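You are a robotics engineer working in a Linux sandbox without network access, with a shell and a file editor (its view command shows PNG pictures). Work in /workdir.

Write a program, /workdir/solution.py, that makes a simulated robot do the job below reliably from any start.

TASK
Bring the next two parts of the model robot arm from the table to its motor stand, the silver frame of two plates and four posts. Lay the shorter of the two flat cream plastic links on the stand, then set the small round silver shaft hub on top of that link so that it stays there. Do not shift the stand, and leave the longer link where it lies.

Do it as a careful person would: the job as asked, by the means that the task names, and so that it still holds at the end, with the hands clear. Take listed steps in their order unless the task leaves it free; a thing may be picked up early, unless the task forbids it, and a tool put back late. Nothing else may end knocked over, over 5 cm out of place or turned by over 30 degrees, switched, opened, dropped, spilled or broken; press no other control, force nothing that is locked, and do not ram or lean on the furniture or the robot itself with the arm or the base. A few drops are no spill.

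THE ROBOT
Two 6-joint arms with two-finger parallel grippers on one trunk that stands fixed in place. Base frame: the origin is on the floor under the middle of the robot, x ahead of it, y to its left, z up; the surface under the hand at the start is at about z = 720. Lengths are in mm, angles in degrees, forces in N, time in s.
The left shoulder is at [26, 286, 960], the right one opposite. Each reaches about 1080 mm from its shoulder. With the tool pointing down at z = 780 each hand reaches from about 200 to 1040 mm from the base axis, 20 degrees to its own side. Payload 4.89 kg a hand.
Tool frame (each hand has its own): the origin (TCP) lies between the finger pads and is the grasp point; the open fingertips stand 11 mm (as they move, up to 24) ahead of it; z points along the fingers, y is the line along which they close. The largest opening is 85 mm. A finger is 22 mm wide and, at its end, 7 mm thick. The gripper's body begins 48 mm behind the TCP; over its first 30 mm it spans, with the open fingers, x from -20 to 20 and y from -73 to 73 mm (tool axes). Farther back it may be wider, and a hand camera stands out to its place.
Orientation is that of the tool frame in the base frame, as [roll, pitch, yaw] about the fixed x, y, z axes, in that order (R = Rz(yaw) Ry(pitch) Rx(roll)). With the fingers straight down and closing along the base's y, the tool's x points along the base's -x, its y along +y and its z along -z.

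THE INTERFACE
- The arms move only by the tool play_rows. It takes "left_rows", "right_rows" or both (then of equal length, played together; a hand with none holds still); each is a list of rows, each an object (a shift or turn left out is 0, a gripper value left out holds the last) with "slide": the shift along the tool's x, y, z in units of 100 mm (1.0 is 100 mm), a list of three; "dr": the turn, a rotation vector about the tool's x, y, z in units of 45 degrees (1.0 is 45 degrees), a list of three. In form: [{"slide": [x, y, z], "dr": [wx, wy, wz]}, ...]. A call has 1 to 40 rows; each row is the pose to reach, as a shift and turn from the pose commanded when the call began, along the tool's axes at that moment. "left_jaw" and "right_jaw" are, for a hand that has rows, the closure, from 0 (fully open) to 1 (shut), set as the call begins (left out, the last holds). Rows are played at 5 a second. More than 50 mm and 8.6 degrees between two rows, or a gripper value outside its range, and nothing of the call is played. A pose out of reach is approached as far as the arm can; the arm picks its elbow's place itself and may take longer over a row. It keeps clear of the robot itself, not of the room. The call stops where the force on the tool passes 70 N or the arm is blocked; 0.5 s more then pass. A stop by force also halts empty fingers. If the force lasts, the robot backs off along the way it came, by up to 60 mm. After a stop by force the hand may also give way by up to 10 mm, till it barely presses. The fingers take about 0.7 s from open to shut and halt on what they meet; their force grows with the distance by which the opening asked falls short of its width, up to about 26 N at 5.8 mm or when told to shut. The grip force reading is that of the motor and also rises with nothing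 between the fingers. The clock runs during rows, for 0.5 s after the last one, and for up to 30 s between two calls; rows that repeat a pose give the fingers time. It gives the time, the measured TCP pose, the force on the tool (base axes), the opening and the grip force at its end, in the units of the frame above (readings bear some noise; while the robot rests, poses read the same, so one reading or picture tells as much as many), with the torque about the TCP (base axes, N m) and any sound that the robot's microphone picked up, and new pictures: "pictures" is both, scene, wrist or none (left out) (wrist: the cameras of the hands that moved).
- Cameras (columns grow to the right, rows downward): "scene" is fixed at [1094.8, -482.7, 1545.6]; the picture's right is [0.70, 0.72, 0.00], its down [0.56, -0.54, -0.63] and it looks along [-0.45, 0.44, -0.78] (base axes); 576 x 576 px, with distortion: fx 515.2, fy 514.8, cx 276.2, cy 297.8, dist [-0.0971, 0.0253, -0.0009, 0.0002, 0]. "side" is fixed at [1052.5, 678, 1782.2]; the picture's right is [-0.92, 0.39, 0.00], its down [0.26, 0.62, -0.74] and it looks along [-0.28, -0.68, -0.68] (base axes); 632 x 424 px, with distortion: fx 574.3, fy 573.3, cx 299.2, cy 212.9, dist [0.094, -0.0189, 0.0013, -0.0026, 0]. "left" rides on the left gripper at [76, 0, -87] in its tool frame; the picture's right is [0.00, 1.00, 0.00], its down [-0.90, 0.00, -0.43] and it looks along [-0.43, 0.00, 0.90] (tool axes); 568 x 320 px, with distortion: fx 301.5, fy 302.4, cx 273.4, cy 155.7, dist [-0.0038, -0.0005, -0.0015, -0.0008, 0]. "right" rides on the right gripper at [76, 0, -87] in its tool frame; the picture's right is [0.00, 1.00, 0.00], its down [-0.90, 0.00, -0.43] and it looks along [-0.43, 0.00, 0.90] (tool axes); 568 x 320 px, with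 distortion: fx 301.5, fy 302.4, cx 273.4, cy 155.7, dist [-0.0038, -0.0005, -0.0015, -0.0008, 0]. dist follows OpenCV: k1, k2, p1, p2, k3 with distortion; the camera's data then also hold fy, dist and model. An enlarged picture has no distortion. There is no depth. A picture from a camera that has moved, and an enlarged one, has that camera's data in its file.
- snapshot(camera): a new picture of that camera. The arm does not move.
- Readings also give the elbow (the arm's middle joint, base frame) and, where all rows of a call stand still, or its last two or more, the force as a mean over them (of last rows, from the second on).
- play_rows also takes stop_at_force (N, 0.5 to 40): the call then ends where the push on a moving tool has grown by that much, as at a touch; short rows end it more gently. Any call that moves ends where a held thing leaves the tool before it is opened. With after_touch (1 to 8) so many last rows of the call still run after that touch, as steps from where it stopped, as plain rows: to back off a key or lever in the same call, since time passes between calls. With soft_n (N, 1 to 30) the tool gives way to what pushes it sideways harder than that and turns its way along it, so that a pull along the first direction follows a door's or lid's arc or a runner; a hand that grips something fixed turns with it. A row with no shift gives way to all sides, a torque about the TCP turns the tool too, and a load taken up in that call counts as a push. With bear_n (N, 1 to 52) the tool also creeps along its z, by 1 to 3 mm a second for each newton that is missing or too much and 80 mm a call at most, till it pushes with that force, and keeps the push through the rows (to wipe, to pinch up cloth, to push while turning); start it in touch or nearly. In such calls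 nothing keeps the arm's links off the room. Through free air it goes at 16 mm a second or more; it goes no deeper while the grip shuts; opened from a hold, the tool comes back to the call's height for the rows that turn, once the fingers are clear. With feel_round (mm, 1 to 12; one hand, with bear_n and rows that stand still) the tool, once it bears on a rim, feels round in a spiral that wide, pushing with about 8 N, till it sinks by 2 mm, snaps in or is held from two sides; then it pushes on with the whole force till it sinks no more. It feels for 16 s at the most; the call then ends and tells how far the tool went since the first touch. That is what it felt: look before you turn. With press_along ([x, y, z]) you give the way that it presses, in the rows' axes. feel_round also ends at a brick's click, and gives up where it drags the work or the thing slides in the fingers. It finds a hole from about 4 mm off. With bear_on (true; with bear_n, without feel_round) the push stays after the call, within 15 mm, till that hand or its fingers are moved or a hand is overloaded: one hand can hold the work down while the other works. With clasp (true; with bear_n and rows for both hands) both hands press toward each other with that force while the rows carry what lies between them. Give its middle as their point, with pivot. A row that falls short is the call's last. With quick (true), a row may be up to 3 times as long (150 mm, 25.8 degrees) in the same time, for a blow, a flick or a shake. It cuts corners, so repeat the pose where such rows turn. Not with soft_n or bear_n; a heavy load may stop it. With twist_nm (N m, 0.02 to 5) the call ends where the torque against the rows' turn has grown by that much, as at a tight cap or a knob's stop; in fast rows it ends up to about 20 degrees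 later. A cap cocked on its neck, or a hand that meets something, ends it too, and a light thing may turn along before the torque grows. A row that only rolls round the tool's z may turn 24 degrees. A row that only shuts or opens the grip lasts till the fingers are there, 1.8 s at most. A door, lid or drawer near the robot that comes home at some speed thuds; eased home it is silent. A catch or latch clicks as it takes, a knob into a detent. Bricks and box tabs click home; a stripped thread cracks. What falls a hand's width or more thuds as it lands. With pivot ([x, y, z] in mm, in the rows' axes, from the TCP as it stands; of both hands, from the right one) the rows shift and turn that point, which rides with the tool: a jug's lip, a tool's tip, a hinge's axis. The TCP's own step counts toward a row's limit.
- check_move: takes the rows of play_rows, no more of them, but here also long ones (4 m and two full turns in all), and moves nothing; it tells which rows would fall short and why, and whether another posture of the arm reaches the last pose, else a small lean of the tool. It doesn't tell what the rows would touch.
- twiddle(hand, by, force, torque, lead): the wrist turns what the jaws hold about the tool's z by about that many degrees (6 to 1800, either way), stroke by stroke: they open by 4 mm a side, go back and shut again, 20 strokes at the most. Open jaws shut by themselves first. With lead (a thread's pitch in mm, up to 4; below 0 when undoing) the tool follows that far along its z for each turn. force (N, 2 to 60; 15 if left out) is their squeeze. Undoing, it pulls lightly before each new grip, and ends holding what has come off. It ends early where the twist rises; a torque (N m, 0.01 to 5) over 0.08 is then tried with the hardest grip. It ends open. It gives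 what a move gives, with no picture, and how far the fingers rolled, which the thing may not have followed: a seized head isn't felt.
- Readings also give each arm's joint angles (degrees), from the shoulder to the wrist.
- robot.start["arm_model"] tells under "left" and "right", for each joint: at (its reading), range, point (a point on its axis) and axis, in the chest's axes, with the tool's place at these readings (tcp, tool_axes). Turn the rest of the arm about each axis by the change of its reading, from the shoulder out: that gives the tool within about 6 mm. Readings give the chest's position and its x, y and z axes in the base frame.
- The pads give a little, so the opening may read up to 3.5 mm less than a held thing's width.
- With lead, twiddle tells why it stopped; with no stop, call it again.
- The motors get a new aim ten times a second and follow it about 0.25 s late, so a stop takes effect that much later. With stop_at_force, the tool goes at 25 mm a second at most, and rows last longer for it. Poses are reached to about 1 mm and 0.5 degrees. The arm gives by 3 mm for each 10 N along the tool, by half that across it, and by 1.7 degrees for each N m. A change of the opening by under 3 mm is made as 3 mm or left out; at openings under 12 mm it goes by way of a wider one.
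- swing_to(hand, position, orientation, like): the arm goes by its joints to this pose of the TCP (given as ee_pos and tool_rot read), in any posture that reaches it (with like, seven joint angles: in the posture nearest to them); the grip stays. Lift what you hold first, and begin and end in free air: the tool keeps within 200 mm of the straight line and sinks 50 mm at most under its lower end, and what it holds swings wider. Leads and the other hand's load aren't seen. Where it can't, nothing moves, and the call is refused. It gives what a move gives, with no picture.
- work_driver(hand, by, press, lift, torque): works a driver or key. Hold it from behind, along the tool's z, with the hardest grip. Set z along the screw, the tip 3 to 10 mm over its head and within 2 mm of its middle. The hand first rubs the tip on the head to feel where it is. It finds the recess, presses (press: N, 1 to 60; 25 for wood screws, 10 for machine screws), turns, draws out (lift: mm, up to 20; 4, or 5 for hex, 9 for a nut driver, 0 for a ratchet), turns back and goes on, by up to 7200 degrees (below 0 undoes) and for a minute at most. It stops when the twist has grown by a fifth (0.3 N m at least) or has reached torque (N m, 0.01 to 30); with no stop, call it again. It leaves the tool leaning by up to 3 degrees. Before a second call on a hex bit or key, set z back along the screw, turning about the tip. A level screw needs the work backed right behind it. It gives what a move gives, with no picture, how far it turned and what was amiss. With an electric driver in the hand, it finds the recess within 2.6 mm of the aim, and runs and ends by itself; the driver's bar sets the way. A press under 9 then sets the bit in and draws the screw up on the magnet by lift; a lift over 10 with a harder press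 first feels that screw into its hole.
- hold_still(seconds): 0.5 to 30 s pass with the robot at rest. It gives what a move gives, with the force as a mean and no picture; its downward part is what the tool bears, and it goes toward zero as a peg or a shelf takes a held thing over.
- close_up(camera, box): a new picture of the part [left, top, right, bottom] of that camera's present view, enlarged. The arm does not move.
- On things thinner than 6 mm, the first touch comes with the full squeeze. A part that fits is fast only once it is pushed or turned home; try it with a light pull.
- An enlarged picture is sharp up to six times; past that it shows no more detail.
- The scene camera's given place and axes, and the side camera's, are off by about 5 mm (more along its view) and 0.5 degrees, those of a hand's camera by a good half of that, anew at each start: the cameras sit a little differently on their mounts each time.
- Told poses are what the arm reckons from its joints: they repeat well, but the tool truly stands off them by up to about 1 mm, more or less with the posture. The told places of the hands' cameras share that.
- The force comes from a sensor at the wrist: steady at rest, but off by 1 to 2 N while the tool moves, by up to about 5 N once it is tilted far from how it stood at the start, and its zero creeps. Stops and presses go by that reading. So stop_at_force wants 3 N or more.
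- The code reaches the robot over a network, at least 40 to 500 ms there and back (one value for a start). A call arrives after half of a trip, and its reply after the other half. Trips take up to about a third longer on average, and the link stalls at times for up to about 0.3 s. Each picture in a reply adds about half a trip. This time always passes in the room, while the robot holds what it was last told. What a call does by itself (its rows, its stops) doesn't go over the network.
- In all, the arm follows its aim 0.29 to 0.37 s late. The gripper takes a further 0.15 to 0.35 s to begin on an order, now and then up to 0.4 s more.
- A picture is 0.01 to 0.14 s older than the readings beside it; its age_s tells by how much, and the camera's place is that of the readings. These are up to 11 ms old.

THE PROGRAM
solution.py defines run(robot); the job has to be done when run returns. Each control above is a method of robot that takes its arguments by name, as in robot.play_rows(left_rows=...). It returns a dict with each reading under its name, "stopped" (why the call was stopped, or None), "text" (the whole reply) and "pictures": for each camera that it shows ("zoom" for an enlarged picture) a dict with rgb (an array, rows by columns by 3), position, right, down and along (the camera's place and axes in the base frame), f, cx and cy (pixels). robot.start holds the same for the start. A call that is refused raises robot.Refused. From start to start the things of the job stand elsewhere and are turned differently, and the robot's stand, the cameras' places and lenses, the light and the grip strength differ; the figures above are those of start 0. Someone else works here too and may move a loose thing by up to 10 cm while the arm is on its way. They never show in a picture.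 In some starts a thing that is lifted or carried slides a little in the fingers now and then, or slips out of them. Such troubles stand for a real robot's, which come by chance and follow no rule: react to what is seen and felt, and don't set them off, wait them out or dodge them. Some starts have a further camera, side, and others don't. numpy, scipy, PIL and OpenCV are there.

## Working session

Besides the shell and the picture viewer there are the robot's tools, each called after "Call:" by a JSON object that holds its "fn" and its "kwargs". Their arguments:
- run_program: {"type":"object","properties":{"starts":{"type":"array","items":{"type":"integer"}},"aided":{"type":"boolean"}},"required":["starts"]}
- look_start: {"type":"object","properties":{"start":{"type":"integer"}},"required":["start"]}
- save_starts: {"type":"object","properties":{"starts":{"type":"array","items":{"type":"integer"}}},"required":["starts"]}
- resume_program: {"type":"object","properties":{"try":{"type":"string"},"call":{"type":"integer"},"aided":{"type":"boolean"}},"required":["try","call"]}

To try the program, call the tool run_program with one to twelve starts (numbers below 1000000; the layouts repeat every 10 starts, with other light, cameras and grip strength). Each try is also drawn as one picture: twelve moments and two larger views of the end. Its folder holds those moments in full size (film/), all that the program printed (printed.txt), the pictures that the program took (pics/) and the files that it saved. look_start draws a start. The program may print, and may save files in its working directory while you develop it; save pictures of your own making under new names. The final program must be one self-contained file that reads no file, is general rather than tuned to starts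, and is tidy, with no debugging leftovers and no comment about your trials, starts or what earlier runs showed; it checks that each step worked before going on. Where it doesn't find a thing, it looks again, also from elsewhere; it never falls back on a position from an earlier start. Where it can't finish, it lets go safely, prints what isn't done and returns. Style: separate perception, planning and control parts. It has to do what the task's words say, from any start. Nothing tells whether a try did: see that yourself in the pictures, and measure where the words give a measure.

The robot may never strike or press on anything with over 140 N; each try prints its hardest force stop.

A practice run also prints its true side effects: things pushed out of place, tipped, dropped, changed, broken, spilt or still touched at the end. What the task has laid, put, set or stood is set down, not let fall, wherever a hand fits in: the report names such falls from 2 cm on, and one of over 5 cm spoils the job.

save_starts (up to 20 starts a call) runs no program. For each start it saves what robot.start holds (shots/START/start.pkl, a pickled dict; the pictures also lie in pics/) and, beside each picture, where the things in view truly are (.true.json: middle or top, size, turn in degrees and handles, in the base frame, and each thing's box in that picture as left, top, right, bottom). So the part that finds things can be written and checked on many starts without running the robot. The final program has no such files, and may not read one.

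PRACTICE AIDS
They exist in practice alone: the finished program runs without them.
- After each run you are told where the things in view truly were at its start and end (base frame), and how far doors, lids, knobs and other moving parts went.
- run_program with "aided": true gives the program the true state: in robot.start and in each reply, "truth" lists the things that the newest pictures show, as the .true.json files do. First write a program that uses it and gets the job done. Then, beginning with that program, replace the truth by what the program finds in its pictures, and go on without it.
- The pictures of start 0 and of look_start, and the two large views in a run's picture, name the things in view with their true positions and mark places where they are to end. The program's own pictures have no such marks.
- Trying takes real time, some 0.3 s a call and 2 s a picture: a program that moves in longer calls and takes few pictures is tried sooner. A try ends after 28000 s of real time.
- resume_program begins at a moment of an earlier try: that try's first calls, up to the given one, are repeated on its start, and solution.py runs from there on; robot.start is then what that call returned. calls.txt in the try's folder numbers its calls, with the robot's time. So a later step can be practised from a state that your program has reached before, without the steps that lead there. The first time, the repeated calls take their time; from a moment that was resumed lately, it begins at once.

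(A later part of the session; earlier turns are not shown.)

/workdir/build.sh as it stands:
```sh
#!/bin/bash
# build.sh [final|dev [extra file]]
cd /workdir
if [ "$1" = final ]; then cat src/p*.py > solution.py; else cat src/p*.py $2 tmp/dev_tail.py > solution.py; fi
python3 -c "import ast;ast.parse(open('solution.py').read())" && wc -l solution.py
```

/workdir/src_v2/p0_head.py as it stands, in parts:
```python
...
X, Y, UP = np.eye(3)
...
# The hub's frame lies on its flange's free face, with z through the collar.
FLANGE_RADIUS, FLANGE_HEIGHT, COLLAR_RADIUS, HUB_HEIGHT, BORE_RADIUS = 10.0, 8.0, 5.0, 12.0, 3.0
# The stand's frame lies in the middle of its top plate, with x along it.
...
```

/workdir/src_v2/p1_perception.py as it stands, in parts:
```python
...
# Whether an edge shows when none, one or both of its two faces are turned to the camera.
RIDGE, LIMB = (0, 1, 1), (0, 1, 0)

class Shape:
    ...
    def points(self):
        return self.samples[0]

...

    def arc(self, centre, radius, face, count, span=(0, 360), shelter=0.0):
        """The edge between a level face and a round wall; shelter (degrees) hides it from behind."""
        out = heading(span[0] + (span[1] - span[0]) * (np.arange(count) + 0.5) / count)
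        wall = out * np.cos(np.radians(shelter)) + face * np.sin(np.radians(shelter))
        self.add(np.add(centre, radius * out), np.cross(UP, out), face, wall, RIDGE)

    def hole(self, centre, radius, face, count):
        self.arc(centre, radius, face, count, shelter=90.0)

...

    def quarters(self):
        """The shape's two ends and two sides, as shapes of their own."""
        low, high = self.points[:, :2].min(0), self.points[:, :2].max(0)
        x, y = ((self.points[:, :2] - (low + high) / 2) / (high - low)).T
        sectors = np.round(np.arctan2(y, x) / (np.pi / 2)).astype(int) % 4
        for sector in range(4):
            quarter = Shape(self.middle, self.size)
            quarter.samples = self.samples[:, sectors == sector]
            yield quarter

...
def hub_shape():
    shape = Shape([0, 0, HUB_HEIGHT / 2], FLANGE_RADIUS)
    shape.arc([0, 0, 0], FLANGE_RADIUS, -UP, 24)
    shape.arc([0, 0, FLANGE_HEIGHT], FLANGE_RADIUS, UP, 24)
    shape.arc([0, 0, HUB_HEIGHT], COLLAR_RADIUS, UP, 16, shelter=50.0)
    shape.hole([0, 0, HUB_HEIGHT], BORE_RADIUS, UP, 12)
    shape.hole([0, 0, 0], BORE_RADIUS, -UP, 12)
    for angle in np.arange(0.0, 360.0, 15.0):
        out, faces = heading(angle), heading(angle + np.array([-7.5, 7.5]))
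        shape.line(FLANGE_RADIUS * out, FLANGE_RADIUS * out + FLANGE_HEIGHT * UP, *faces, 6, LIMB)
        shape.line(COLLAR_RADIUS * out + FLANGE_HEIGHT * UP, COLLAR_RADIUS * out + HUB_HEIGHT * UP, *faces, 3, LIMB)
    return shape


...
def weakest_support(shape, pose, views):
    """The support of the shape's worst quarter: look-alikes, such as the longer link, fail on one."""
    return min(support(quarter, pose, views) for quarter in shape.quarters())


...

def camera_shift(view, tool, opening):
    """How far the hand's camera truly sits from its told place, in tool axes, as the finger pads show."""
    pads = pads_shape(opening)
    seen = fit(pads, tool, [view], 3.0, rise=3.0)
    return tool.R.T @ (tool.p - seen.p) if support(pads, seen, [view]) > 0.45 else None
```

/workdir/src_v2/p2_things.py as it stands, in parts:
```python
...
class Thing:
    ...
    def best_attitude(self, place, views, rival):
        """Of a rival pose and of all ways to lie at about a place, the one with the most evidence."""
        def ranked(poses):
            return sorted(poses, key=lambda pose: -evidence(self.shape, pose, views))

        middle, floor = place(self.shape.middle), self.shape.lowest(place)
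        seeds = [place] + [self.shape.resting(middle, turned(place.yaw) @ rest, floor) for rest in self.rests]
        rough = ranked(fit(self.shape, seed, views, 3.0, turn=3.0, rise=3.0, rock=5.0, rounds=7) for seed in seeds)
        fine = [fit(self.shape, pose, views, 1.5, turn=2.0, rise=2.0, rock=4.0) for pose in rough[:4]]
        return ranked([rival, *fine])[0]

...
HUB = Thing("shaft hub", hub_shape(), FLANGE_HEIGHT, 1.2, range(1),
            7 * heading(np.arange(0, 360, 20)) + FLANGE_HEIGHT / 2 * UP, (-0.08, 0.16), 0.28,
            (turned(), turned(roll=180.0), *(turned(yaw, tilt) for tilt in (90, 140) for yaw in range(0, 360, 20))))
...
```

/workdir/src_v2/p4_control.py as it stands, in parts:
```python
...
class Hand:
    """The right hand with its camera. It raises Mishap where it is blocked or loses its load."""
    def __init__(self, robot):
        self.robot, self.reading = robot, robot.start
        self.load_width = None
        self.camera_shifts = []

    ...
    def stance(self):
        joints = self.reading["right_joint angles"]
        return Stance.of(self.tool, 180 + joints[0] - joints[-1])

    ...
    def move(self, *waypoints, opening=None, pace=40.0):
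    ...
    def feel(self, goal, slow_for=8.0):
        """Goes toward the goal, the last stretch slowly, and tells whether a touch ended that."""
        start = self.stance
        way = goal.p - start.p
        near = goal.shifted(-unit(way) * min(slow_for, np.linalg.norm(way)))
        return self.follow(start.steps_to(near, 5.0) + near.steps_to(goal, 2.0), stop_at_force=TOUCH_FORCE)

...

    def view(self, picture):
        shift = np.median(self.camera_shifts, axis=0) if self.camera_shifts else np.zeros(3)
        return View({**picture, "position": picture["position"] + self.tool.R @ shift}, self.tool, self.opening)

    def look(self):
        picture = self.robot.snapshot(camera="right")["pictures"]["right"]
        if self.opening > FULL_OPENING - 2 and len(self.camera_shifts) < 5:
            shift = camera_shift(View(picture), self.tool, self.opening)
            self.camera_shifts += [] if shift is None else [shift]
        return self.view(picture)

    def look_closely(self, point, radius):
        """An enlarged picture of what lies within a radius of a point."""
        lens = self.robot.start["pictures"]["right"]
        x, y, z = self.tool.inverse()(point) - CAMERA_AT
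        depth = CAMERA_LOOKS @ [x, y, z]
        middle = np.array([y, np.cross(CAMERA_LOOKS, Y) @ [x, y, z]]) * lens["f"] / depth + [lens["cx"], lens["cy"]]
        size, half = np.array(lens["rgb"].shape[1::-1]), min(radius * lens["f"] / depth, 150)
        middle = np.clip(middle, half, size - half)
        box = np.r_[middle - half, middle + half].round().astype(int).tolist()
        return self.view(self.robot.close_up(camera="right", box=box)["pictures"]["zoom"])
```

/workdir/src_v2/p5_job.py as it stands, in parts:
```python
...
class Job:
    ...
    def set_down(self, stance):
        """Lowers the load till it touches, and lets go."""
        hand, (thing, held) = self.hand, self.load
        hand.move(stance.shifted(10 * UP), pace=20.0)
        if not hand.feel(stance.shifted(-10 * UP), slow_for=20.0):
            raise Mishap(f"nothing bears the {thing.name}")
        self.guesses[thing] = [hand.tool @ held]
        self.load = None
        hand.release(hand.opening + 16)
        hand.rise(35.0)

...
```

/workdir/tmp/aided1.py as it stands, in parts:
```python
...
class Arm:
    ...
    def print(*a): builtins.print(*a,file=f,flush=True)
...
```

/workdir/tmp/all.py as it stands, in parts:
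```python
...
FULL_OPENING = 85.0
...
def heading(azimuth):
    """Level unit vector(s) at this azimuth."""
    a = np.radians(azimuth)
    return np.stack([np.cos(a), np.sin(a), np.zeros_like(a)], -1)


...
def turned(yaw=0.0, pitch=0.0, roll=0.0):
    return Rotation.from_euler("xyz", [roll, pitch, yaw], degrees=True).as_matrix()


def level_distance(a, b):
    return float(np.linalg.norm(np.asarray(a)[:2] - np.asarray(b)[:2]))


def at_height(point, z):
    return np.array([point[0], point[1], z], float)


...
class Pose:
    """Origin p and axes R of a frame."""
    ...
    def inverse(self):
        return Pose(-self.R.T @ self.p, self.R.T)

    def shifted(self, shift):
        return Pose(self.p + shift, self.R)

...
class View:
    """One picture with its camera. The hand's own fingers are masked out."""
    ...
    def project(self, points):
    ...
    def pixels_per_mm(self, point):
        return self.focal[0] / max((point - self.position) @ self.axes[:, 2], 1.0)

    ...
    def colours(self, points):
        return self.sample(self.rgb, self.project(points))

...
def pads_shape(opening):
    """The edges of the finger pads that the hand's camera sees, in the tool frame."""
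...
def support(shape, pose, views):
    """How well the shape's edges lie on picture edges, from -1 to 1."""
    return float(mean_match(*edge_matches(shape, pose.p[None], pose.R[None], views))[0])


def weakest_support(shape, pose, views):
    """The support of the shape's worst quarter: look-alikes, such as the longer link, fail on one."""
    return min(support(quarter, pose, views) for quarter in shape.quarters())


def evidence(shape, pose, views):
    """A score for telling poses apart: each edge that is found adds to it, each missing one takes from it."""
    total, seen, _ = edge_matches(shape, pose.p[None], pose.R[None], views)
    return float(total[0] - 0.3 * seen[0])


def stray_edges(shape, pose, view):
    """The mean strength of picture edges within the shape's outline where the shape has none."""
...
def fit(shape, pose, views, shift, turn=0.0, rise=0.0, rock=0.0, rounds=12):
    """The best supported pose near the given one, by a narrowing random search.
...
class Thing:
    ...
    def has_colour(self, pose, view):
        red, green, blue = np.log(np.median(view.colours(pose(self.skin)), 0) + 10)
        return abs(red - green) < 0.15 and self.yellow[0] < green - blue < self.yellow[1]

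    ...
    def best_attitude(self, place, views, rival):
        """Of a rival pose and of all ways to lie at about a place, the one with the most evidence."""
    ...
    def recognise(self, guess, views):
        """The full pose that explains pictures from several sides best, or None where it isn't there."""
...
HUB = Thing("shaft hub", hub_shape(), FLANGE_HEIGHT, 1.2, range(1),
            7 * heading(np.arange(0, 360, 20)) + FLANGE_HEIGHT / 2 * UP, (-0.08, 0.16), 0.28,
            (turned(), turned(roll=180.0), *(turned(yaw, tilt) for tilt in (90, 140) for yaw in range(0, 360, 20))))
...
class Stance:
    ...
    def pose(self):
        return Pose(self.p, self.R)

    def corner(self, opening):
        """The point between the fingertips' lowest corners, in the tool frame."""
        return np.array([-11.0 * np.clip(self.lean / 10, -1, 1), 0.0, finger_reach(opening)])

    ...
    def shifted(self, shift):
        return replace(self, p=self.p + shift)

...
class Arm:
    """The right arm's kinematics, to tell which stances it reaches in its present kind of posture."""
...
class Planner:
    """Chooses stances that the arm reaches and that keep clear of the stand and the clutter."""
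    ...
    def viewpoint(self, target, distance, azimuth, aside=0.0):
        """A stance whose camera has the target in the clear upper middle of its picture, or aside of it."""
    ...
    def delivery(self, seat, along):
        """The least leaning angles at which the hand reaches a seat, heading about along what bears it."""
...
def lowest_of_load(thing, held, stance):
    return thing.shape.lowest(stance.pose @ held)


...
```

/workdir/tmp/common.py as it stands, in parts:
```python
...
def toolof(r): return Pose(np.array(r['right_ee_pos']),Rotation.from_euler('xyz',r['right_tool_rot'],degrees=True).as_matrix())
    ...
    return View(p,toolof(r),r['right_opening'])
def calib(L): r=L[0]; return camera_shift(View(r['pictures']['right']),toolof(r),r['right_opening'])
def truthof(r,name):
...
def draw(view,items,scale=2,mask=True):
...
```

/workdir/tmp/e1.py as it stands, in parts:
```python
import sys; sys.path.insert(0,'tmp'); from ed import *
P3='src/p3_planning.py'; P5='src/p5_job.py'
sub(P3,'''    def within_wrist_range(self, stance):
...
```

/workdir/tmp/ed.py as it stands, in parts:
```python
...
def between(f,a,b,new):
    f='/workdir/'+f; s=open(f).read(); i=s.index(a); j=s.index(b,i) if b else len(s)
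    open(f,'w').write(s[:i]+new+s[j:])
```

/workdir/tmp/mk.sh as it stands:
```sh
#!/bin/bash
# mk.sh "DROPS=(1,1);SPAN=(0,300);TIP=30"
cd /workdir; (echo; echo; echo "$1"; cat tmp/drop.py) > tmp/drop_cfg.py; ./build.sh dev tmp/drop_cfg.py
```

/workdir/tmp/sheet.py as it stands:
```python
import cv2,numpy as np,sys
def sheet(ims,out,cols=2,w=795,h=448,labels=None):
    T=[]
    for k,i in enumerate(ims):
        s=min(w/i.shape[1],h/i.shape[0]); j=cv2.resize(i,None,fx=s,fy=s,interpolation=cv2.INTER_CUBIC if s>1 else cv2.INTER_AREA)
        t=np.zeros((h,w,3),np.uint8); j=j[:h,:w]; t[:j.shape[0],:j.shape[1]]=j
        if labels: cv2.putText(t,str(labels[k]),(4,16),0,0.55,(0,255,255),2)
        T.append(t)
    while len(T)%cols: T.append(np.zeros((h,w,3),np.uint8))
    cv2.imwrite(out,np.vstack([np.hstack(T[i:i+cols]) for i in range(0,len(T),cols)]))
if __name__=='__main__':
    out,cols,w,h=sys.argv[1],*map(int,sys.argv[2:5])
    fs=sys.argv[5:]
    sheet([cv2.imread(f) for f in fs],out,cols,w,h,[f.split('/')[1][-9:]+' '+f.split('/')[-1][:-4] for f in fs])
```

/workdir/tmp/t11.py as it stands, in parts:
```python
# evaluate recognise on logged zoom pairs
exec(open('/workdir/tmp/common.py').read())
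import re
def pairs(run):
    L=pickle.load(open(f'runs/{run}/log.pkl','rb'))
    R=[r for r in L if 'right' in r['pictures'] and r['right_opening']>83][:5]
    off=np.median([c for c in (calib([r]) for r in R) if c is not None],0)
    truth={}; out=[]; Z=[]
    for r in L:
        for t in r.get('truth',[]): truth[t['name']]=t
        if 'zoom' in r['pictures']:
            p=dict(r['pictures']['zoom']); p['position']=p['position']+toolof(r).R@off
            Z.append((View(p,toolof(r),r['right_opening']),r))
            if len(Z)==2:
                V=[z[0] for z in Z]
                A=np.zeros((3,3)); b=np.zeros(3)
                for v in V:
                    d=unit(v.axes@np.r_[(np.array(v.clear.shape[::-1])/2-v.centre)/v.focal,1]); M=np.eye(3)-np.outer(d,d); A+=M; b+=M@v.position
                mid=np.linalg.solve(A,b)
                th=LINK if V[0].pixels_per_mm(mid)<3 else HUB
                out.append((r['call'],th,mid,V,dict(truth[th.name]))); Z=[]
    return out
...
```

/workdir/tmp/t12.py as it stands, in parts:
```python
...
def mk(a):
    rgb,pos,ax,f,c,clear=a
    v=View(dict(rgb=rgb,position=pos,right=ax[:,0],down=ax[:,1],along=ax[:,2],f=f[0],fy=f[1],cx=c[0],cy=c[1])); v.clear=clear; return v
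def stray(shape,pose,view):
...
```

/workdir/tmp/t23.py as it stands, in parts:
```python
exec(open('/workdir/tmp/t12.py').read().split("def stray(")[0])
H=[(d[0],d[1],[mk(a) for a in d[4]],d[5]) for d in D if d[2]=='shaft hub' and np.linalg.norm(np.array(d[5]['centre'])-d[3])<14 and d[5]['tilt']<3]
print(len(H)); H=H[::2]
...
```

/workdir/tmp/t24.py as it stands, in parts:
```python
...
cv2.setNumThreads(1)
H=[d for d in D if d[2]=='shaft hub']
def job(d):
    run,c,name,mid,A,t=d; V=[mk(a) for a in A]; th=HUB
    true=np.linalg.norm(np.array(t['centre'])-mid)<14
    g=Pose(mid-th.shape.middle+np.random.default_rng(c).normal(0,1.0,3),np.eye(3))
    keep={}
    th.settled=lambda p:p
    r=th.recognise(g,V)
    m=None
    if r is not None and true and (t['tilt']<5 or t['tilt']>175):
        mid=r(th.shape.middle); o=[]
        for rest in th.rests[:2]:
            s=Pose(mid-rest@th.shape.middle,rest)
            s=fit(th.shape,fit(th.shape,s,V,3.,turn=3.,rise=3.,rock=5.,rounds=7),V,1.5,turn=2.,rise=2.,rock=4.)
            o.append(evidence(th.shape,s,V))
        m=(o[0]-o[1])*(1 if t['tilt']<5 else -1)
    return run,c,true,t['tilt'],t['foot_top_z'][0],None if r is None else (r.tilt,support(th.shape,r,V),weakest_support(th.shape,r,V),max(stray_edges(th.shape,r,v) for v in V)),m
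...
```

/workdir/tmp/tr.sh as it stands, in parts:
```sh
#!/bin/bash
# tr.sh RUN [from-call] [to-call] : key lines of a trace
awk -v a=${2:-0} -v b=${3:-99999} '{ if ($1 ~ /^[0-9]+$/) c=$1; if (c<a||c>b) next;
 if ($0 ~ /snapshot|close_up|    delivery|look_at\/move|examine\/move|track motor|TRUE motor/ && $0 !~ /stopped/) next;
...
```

```bash
cd /workdir && cat > tmp/e2.py <<'EOF'
import sys; sys.path.insert(0,'tmp'); from ed import *
sub('src/p0_head.py',"= 10.0, 8.0, 5.0, 12.0, 3.0","= 9.7, 8.0, 4.8, 12.0, 2.8")
P1='src/p1_perception.py'
sub(P1,"RIDGE, LIMB = (0, 1, 1), (0, 1, 0)","RIDGE, LIMB, CREASE = (0, 1, 1), (0, 1, 0), (0, 0, 1)")
sub(P1,"span=(0, 360), shelter=0.0):","span=(0, 360), shelter=0.0, kind=RIDGE):")
sub(P1,"np.cross(UP, out), face, wall, RIDGE)","np.cross(UP, out), face, wall, kind)")
sub(P1,"""    shape.hole([0, 0, HUB_HEIGHT], BORE_RADIUS, UP, 12)
""","""    shape.arc([0, 0, FLANGE_HEIGHT], COLLAR_RADIUS, UP, 16, kind=CREASE)
    shape.hole([0, 0, HUB_HEIGHT], BORE_RADIUS, UP, 12)
""")
EOF
python3 tmp/e2.py; time python3 tmp/t24.py
```

```text
true 73 missed [('009_start30', 363, np.True_, 90, 718.0), ('011_start30', 300, np.True_, 90, 717.0)]
wrong tilt []
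up table 27 tilt err max 4.5 s min 0.53 med 0.67 w min 0.44 med 0.63 stray max 0.40 margins [ 5.5  6.9  8.9 12.5 16.8]
up boss 22 tilt err max 3.1 s min 0.49 med 0.59 w min 0.46 med 0.55 stray max 0.38 margins [ 3.8  5.3  6.1 10.5 12.6]
down 9 tilt err max 5.3 s min 0.52 med 0.61 w min 0.45 med 0.54 stray max 0.14 margins [18.8 21.4 25.3 26.1 27. ]
other 13 tilt err max 2.1 s min 0.50 med 0.63 w min 0.33 med 0.56 stray max 0.36 margins []
false 40 accepted [('009_start28', 196, [176.8, 0.69, 0.66, 0.12]), ('009_start28', 213, [176.36, 0.67, 0.6, 0.1]), ('009_start28', 230, [137.34, 0.6, 0.49, 0.25]), ('009_start28', 247, [1.34, 0.71, 0.69, 0.33]), ('009_start30', 321, [171.93, 0.56, 0.46, 0.13])]
real	5m32.562s
user	10m53.077s
sys	0m0.516s
```

```bash
cd /workdir && cat > tmp/t25.py <<'EOF'
exec(open('/workdir/tmp/t12.py').read().split("def stray(")[0])
ims=[]
for run,c,name,mid,A,t in D:
    if name=='shaft hub' and 5<t['tilt']<179 and np.linalg.norm(np.array(t['centre'])-mid)<30:
        print(run,c,t['tilt'],t['foot_top_z'],np.array(t['centre'])-mid)
        if (run,c) in (('009_start30',363),('011_start30',300)): ims+=[draw(mk(a),[],1,False) for a in A]
cv2.imwrite('tmp/a.png',np.vstack([np.hstack(ims[:2]),np.hstack(ims[2:])]))
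EOF
python3 tmp/t25.py; tmp/tr.sh 011_start30 270 310 | cut -c1-170
```

```text
009_start28 230 140 [715.0, 740.0] [  8.6  11.6 -11.1]
009_start28 302 140 [716.0, 739.0] [ 0.   3.4 -4.1]
009_start28 310 140 [716.0, 739.0] [-1.5  2.3 -5.3]
009_start28 318 140 [716.0, 739.0] [-1.5  2.1 -6. ]
009_start28 326 140 [716.0, 739.0] [-1.8  2.2 -5.2]
009_start28 334 140 [716.0, 739.0] [-1.3  1.9 -5. ]
009_start28 342 140 [716.0, 739.0] [-1.3  1.9 -4.8]
009_start28 350 140 [716.0, 739.0] [-1.3  1.7 -5. ]
009_start28 358 140 [716.0, 739.0] [-1.6  2.2 -5.4]
009_start30 363 90 [718.0, 742.0] [-1.1  5.2 -3.3]
009_start30 385 90 [718.0, 742.0] [-1.6 -2.6  0.1]
011_start30 300 90 [717.0, 742.0] [ 0.2  1.4 -0.4]
011_start30 328 90 [717.0, 742.0] [-0.4  0.1  0.8]
011_start35 204 140 [715.0, 740.0] [-0.2  3.4  1.2]
011_start35 212 140 [715.0, 740.0] [-2.2  2.8  0.1]
011_start35 220 140 [715.0, 740.0] [-3.8  1.9 -0.8]
 landings [670. 20. 728.]; [ 642. -128. 728.]; [706. -24. 880.]; [ 666. -120. 728.]
 recognise hub [671.7 20.2 730.1] y-2 t173.6 s0.56 w0.52
 grasp put aside w20 az50 lean55 cant0 sink8.1
285 433.0 pick/move [661.1 7.7 816.1] 50 55 0 w 34.3 corner 793.6 
286 435.7 pick/feel [662. 7.7 771.2] 50 55 0 w 34.3 corner 748.7 
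287 438.5 pick/feel [661.8 7.5 740.4] 50 55 0 w 34.3 corner 717.9 TOUCH
288 439.4 pick/move [661.2 8.5 741.5] 50 55 -0 w 34.3 corner 719.1 
289 440.9 pick/grip [661.2 8.5 741.5] 50 55 -0 w 19.6 corner 718.5 
 TRUE hub [671, 20, 726] -149.0 180 [720, 732]
290 442.0 pick/rise/move [660.8 8.5 766.2] 50 55 -0 w 19.6 corner 743.2 
 TRUE hub [671, 20, 751] -149.0 180 [745, 757]
 check_load True [671.7 21.4 754.8] y-2 t173.6
292 448.8 put_aside/move [590.9 4.3 776.2] 95 -35 0 w 19.6 corner 749.8 
 TRUE hub [593, -13, 762] -177.0 90 [750, 775]
293 449.7 put_aside/set_down/move [591.5 5.5 756.7] 95 -35 0 w 19.6 corner 730.3 
 TRUE hub [593, -12, 743] -177.0 90 [730, 755]
294 452.2 put_aside/set_down/feel [591.9 5.2 744.8] 95 -35 0 w 19.6 corner 718.4 TOUCH
 TRUE hub [594, -12, 731] -177.0 90 [718, 743]
295 453.6 put_aside/set_down/release [591.9 5.3 744.7] 95 -35 -0 w 35.6 corner 719.3 
 TRUE hub [593, -12, 730] -175.0 90 [717, 742]
296 454.9 set_down/rise/move [591.7 5.1 780. ] 95 -35 -0 w 35.6 corner 754.6 
 recognise hub None
```

View /workdir/tmp/a.png

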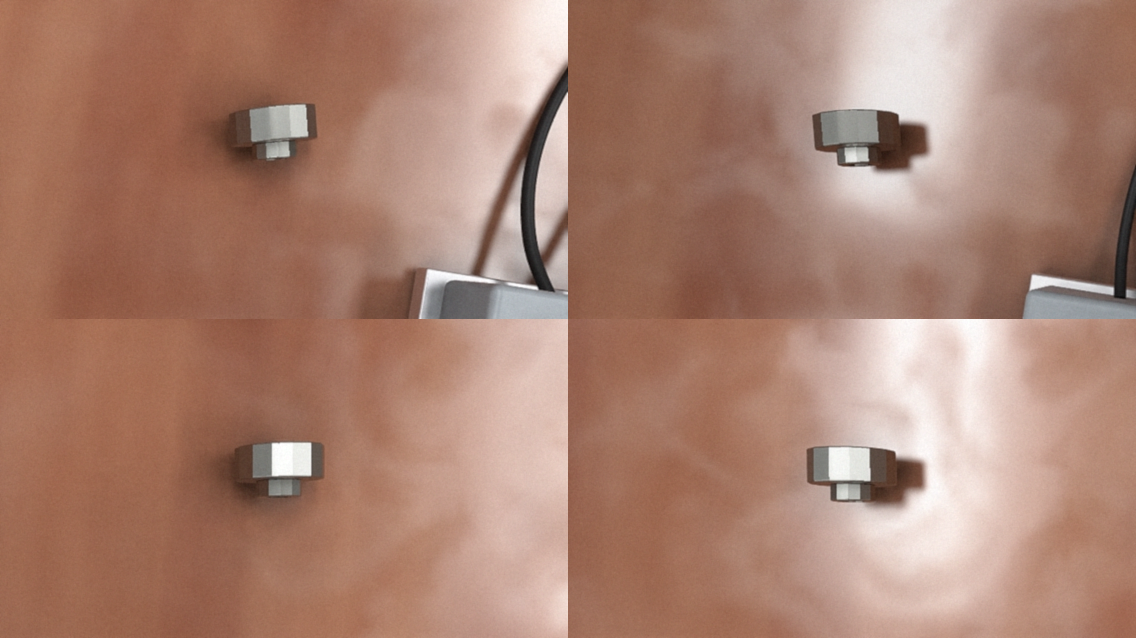

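```bash
cd /workdir && cat > tmp/t26.py <<'EOF'
exec(open('/workdir/tmp/t12.py').read().split("def stray(")[0])
from multiprocessing import Pool
cv2.setNumThreads(1)
def job(d):
    run,c,name,mid,A,t=d; V=[mk(a) for a in A]; th=HUB
    true=np.linalg.norm(np.array(t['centre'])-mid)<20
    g=Pose(mid-th.shape.middle,np.eye(3))
    p=th.best_attitude(g,V,g)
    col=[np.log(np.median(v.colours(p(th.skin)),0)+10) for v in V]
    return '%s %d %s t%.0f s%.2f w%.2f ev%.0f stray %s col %s %s'%(run[4:],c,t['tilt'] if true else 'false',p.tilt,support(th.shape,p,V),weakest_support(th.shape,p,V),evidence(th.shape,p,V),np.round([stray_edges(th.shape,p,v) for v in V],2).tolist(),[th.has_colour(p,v) for v in V],[(round(float(r-g),2),round(float(g-b),2)) for r,g,b in col]) if true or support(th.shape,p,V)>.38 else None
H=[d for d in D if d[2]=='shaft hub' and (d[5]['tilt']==90 or np.linalg.norm(np.array(d[5]['centre'])-d[3])>20)]
with Pool(2) as P:
    for r in P.map(job,H):
        if r: print(r.replace('np.True_','T').replace('np.False_','F'))
EOF
time python3 tmp/t26.py
```

```text
start25 43 false t113 s0.38 w0.33 ev12 stray [0.42, 0.34] col [T, T] [(0.03, 0.01), (0.02, 0.03)]
start28 62 false t106 s0.41 w0.30 ev18 stray [0.68, 0.66] col [F, T] [(0.25, 0.17), (0.04, 0.13)]
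start28 69 false t109 s0.47 w0.34 ev26 stray [0.72, 0.65] col [F, T] [(0.37, 0.07), (-0.03, -0.05)]
start28 84 false t142 s0.43 w0.38 ev17 stray [0.67, 0.67] col [T, T] [(-0.04, -0.03), (-0.02, -0.04)]
start28 111 false t18 s0.47 w0.25 ev30 stray [0.67, 0.67] col [T, T] [(-0.04, -0.05), (-0.04, 0.02)]
start28 127 false t10 s0.41 w0.35 ev19 stray [0.69, 0.74] col [T, F] [(0.1, 0.02), (0.23, -0.06)]
start28 131 false t108 s0.45 w0.18 ev21 stray [0.35, 0.22] col [F, F] [(0.45, 0.39), (0.47, 0.42)]
start28 294 false t165 s0.46 w0.27 ev20 stray [0.71, 0.35] col [F, T] [(0.16, 0.11), (-0.05, -0.06)]
start28 298 false t101 s0.46 w0.33 ev23 stray [0.79, 0.57] col [T, T] [(0.03, 0.13), (0.02, 0.15)]
start30 363 90 t92 s0.40 w0.30 ev18 stray [0.36, 0.31] col [T, T] [(-0.01, 0.02), (-0.0, 0.03)]
start30 385 90 t92 s0.52 w0.37 ev36 stray [0.26, 0.37] col [F, T] [(0.29, 0.16), (0.06, 0.06)]
start30 300 90 t92 s0.42 w0.33 ev21 stray [0.36, 0.33] col [T, T] [(-0.0, 0.02), (-0.0, 0.03)]
start30 328 90 t91 s0.50 w0.32 ev33 stray [0.34, 0.33] col [T, T] [(0.03, 0.04), (-0.01, 0.05)]
start31 210 false t82 s0.39 w0.31 ev14 stray [0.55, 0.56] col [T, F] [(0.0, 0.09), (0.04, 0.92)]
start31 246 false t72 s0.41 w0.26 ev17 stray [0.69, 0.69] col [T, T] [(-0.0, -0.02), (0.04, -0.02)]
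real	0m50.901s
user	1m38.041s
sys	0m0.410s
```

```bash
cd /workdir && cat > tmp/t27.py <<'EOF'
exec(open('/workdir/tmp/t12.py').read().split("def stray(")[0])
ims=[]
for run,c,name,mid,A,t in D:
    if (run,c) in (('009_start30',363),('011_start30',300)):
        V=[mk(a) for a in A]; th=HUB; g=Pose(mid-th.shape.middle,np.eye(3)); p=th.best_attitude(g,V,g)
        for v in V:
            q=fit(th.shape,p,[v],.6,rounds=8); print(support(th.shape,p,[v]),support(th.shape,q,[v]),q.p-p.p,v.pixels_per_mm(p.p))
            u=v.project(p(th.shape.middle)).astype(int)*3
            ims.append(draw(v,[(th.shape,p,(0,0,255))],3,False)[u[1]-170:u[1]+170,u[0]-190:u[0]+190])
cv2.imwrite('tmp/a.png',np.hstack(ims))
EOF
python3 tmp/t27.py
```

```text
0.3655876818731948 0.49829983566509356 [0.1 0.9 0. ] 4.071107882979218
0.4332411525078097 0.49913854242418365 [ 0.1 -0.6  0. ] 4.0704431796951654
0.31235698749314506 0.5696113512709366 [0.2 0.9 0. ] 4.188418777715061
0.5191853430494964 0.5856139874876937 [ 0.2 -0.5  0. ] 4.212857936394544
```

View /workdir/tmp/a.png

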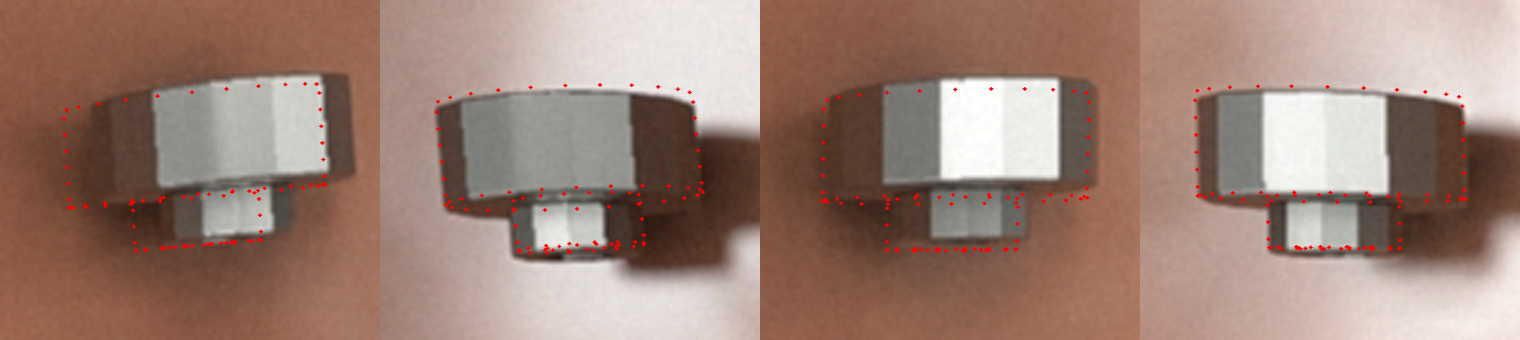

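```bash
cd /workdir && cat > tmp/t28.py <<'EOF'
exec(open('/workdir/tmp/t11.py').read().split("if __name__")[0])
from multiprocessing import Pool
cv2.setNumThreads(1)
def job(run):
    L=pickle.load(open(f'runs/{run}/log.pkl','rb'))
    R=[r for r in L if 'right' in r['pictures'] and r['right_opening']>83][:5]
    rolls=[];full=[]
    for r in R:
        tool=toolof(r); v=View(r['pictures']['right']); pads=pads_shape(r['right_opening'])
        seen=fit(pads,tool,[v],3.,turn=.5,rise=3.,rounds=16)
        rolls.append(Rotation.from_matrix(seen.R@tool.R.T).as_rotvec(degrees=True)[2])
    del L
    need=[]
    for c,th,mid,V,t in pairs(run)[:5]:
        if level_distance(mid,t['centre'])>15 or t['tilt']>3: continue
        tp=Pose(at_height(t['centre'],t['foot_top_z'][0]),turned(t['yaw']))
        p=fit(th.shape,tp,V,1.5,turn=1.,rise=2.)
        q=[fit(th.shape,p,[v],.6,rounds=8) for v in V]
        b=V[1].position-V[0].position
        need.append(np.degrees(np.cross(b,q[0].p-q[1].p)[2]/(b@b)))
    return run,np.round(rolls,2).tolist(),np.round(need,2).tolist()
with Pool(2) as P:
    for r in P.map(job,['011_start30','011_start33','011_start35']+['012_start4%d'%k for k in range(10)]): print(*r)
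EOF
time python3 tmp/t28.py
```

```text
011_start30 [0.38, 0.25, 0.38, 0.48, 0.25] [0.31, 0.32]
011_start33 [0.2, -0.02, -0.03, -0.09, -0.0] [-0.25]
011_start35 [0.18, 0.01, 0.21, -0.09, 0.17] [0.02]
012_start40 [0.1, 0.02, 0.25, 0.19, -0.35] [0.01, 0.01]
012_start41 [-0.01, 0.08, 0.08, -0.15, 0.01] [0.05, 0.0]
012_start42 [-0.11, -0.38, -0.19, -0.28, -0.17] [-0.22, -0.17, -0.28]
012_start43 [-0.14, -0.24, -0.15, -0.29, -0.24] [-0.25, -0.39, -0.4, -0.23]
012_start44 [0.01, -0.18, -0.06, -0.06, -0.22] [-0.19, -0.04, -0.07, -0.14]
012_start45 [0.17, -0.07, 0.17, 0.05, 0.09] [-0.27, -0.01]
012_start46 [0.24, 0.29, 0.31, 0.17, 0.11] [0.09, 0.14, 0.22, 0.34]
012_start47 [0.19, 0.08, 0.12, 0.14, 0.13] [0.13, -0.05, -0.09, 0.15]
012_start48 [-0.13, -0.17, -0.01, -0.18, -0.09] [-0.08, -0.09, 0.11, -0.09]
012_start49 [-0.04, -0.07, 0.12, -0.03, -0.05] [0.07, 0.04, -0.06, 0.02, -0.05]
real	0m5.511s
user	0m9.694s
sys	0m0.733s
```

```bash
cd /workdir && cat > tmp/e3.py <<'EOF'
import sys; sys.path.insert(0,'tmp'); from ed import *
P1,P2,P4,P5=('src/p1_perception.py','src/p2_things.py','src/p4_control.py','src/p5_job.py')
between(P1,"def camera_shift(",None,'''def camera_error(view, tool, opening):
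    """How the hand's camera sits off its told place, as the finger pads show: a shift and a turn in tool axes."""
    pads = pads_shape(opening)
    seen = fit(pads, tool, [view], 3.0, turn=0.5, rise=3.0, rounds=16)
    error = seen.inverse() @ tool
    return np.r_[error.p, Rotation.from_matrix(error.R).as_rotvec()] if support(pads, seen, [view]) > 0.45 else None


''')
between(P4,"    def view(self, picture):","    def look_closely",'''    def view(self, picture):
        error = np.median(self.camera_errors, axis=0) if self.camera_errors else np.zeros(6)
        mend = self.tool @ Pose(error[:3], Rotation.from_rotvec(error[3:]).as_matrix()) @ self.tool.inverse()
        axes = {name: mend.R @ picture[name] for name in ("right", "down", "along")}
        return View({**picture, **axes, "position": mend(picture["position"])}, self.tool, self.opening)

    def look(self):
        picture = self.robot.snapshot(camera="right")["pictures"]["right"]
        if self.opening > FULL_OPENING - 2 and len(self.camera_errors) < 9:
            error = camera_error(View(picture), self.tool, self.opening)
            self.camera_errors += [] if error is None else [error]
        return self.view(picture)

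''')
sub(P4,"self.camera_shifts = []","self.camera_errors = []")
sub(P2,'''        """Of a rival pose and of all ways to lie at about a place, the one with the most evidence."""
        def ranked(poses):
            return sorted(poses, key=lambda pose: -evidence(self.shape, pose, views))
''','''        """Of a rival pose and of all ways to lie at about a place, the likeliest. Upright wins a close call."""
        def ranked(poses):
            return sorted(poses, key=lambda pose: -evidence(self.shape, pose, views) - 6 * (pose.tilt < 8))
''')
sub(P5,'''        hand.move(stance.shifted(10 * UP), pace=20.0)
        if not hand.feel(stance.shifted(-10 * UP), slow_for=20.0):
''','''        sag = max(stance.pose(stance.corner(hand.opening))[2] - lowest_of_load(thing, held, stance), 0.0)
        hand.move(stance.shifted(10 * UP), pace=20.0)
        if not hand.feel(stance.shifted(-(10 + sag) * UP), slow_for=20.0 + sag):
''')
s=open('tmp/common.py').read()
s=s.replace("def calib(L): r=L[0]; return camera_shift(","def calib(L): r=L[0]; return camera_error(")
s+='''
def handof(L):
    class R: start=None
    h=Hand(R); h.camera_errors=[c for c in (calib([r]) for r in [r for r in L if 'right' in r['pictures'] and r['right_opening']>83][:9]) if c is not None]
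    return h
def hview(h,r,k='right'):
    h.reading=r; return h.view(r['pictures'][k])
'''
open('tmp/common.py','w').write(s)
s=open('tmp/t11.py').read()
s=s.replace("""    R=[r for r in L if 'right' in r['pictures'] and r['right_opening']>83][:5]
    off=np.median([c for c in (calib([r]) for r in R) if c is not None],0)
""","    h=handof(L)\n").replace("""            p=dict(r['pictures']['zoom']); p['position']=p['position']+toolof(r).R@off
            Z.append((View(p,toolof(r),r['right_opening']),r))""","            Z.append((hview(h,r,'zoom'),r))")
open('tmp/t11.py','w').write(s)
EOF
python3 tmp/e3.py; python3 tmp/t11.py $(cd runs; ls -d 008_* 009_* 010_* 011_* 012_*); time python3 tmp/t24.py
```

```text
200
true 73 missed []
wrong tilt []
up table 27 tilt err max 4.3 s min 0.61 med 0.68 w min 0.59 med 0.64 stray max 0.37 margins [14.2 20.4 21.4 21.4 22.5]
up boss 22 tilt err max 3.1 s min 0.56 med 0.61 w min 0.49 med 0.58 stray max 0.35 margins [13.5 16.9 18.  18.5 19. ]
down 9 tilt err max 6.4 s min 0.65 med 0.68 w min 0.60 med 0.64 stray max 0.13 margins [21.7 26.1 26.1 27.9 30.5]
other 15 tilt err max 2.8 s min 0.53 med 0.64 w min 0.39 med 0.55 stray max 0.38 margins []
false 40 accepted [('009_start28', 196, [173.5, 0.7, 0.67, 0.12]), ('009_start28', 213, [174.91, 0.68, 0.65, 0.1]), ('009_start28', 230, [137.76, 0.59, 0.5, 0.24]), ('009_start28', 247, [1.58, 0.7, 0.67, 0.32]), ('009_start28', 298, [101.56, 0.52, 0.34, 0.13]), ('009_start30', 321, [178.71, 0.68, 0.65, 0.12])]
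real	5m36.040s
user	10m56.136s
sys	0m0.406s
```

```bash
cd /workdir && cat > tmp/t29.py <<'EOF'
exec(open('/workdir/tmp/t12.py').read().split("def stray(")[0])
ims=[]
for run,c,name,mid,A,t in D:
    if (run,c) in (('009_start28',298),('009_start28',196),('009_start30',321)):
        V=[mk(a) for a in A]; th=HUB; g=Pose(mid-th.shape.middle+np.random.default_rng(c).normal(0,1.0,3),np.eye(3)); p=th.recognise(g,V)
        print(run,c,mid,t['centre'],p(th.shape.middle),p.tilt,[np.log(np.median(v.colours(p(th.skin)),0)+10) for v in V])
        for v in V:
            u=v.project(p(th.shape.middle)).astype(int)*2
            ims.append(cv2.getRectSubPix(draw(v,[(th.shape,p,(0,0,255))],2,False),(280,280),tuple(map(float,u))))
cv2.imwrite('tmp/a.png',np.hstack(ims))
EOF
python3 tmp/t29.py
```

```text
009_start28 196 [ 684.3 -172.9  737.9] [690.0, -166.0, 726.0] [ 690.3 -167.1  725.8] 173.50447644777836 [array([5., 5., 5.], dtype=float32), array([5.2, 5.2, 5.2], dtype=float32)]
009_start28 298 [843.7  75.6 764.8] [635.0, -205.0, 728.0] [858.7  88.8 769.7] 101.56458958650532 [array([5.5, 5.6, 5.6], dtype=float32), array([5.4, 5.4, 5.4], dtype=float32)]
009_start30 321 [687.4 -76.7 740.2] [680.0, -68.0, 726.0] [678.8 -67.6 725. ] 178.71187501019278 [array([5., 5., 5.], dtype=float32), array([5.5, 5.5, 5.5], dtype=float32)]
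```

View /workdir/tmp/a.png

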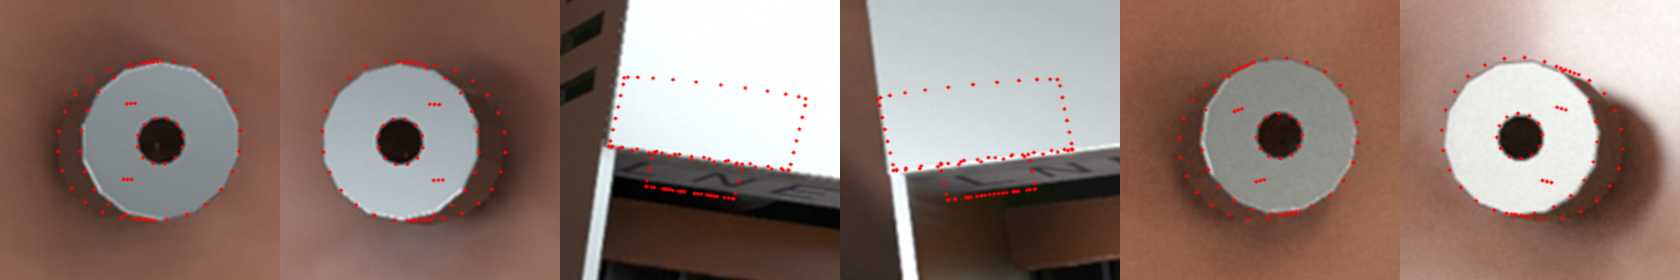

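```bash
cd /workdir && cat > tmp/e4.py <<'EOF'
import sys; sys.path.insert(0,'tmp'); from ed import *
P1='src/p1_perception.py'
sub(P1,'''    def quarters(self):
        """The shape's two ends and two sides, as shapes of their own."""
        low, high = self.points[:, :2].min(0), self.points[:, :2].max(0)
        x, y = ((self.points[:, :2] - (low + high) / 2) / (high - low)).T
''','''    def quarters(self, pose):
        """The shape's two ends and two sides as they show from above, as shapes of their own."""
        plan = (self.points @ pose.R.T @ turned(pose.yaw))[:, :2]
        x, y = ((plan - (plan.min(0) + plan.max(0)) / 2) / np.ptp(plan, axis=0)).T
''')
sub(P1,"shape.quarters())","shape.quarters(pose))")
s=open('tmp/t24.py').read()
s=s.replace("H=[d for d in D if d[2]=='shaft hub']","H=[d for d in D if d[2]=='shaft hub' and (len(sys.argv)<2 or d[5]['tilt']>5 or np.linalg.norm(np.array(d[5]['centre'])-d[3])>20 or d[1]%8==0)]").replace("d[3])<14","d[3])<20").replace("-mid)<14","-mid)<20")
open('tmp/t24.py','w').write(s)
EOF
python3 tmp/e4.py; time python3 tmp/t24.py quick
```

```text
true 34 missed []
wrong tilt []
up table 4 tilt err max 3.5 s min 0.69 med 0.69 w min 0.62 med 0.65 stray max 0.37 margins [24.  25.6 27.7 27.8]
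up boss 2 tilt err max 3.1 s min 0.59 med 0.59 w min 0.57 med 0.58 stray max 0.34 margins [19.  23.4]
down 12 tilt err max 6.5 s min 0.65 med 0.68 w min 0.59 med 0.62 stray max 0.13 margins [21.7 26.1 26.1 27.9 28.4]
other 16 tilt err max 2.8 s min 0.53 med 0.64 w min 0.44 med 0.53 stray max 0.38 margins []
false 35 accepted []
real	4m39.619s
user	8m51.766s
sys	0m0.539s
```

```bash
cd /workdir && sed -i 's/(-0.08, 0.16), 0.28,/(-0.08, 0.16), 0.32,/' src/p2_things.py && cat > tmp/t30.py <<'EOF'
exec(open('tmp/common.py').read())
S=pickle.load(open('shots/5/start.pkl','rb'))
pl=Planner(Arm(S))
for x in (897,947,997,1047,1072,1097):
    row_=[]
    for y in (-246,-146,-96,-46,4,54,104):
        st=Pose(np.array([x,y,879.]),turned(82)); pl.stand=st
        d=pl.delivery(st.p,st.yaw)
        if d is None: row_.append('   none     '); continue
        o=[]
        for s in (-1,1):
            boss=st.p+17*UP+s*28*heading(d.azimuth); h=pl.delivery(boss,d.azimuth); o.append('--' if h is None else '%d'%h.lean)
        v=all(pl.viewpoint(st.p+10*UP,225.,d.azimuth,a) is not None for a in (95,-95)) and pl.viewpoint(st.p,250.,d.azimuth) is not None
        row_.append('%3d/%d %s,%s%s'%(d.azimuth,d.lean,*o,' ' if v else '!'))
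    print(x,' | '.join(row_))
EOF
python3 tmp/t30.py
```

```text
897  80/25 25,25  |  80/25 25,25  |  80/25 25,25  |  80/25 25,25  |  80/25 25,25  |  65/25 25,30  |  60/30 25,35 
947  80/25 25,25  |  75/25 25,25  |  70/25 25,25  |  60/25 25,30  |  60/30 25,35  |  65/40 30,40  |  60/45 35,50 
997  65/30 25,30  |  65/35 25,35  |  60/35 25,40  |  60/40 30,40  |  65/50 35,50  |  60/55 40,60  |  40/55 45,-- 
1047  50/40 30,40  |  50/45 35,45  |  45/45 35,55  |  50/55 40,--  |  40/60 45,--  |    none      |    none     
1072  45/45 35,50  |  40/50 40,60  |  40/55 45,--  |    none      |    none      |    none      |    none     
1097  35/50 40,60  |  35/60 45,--  |    none      |    none      |    none      |    none      |    none     
```

```bash
cd /workdir && tmp/mk.sh "DROPS=(2,2);SPAN=(200,420);TIP=40"
```

```text
1490 solution.py
```

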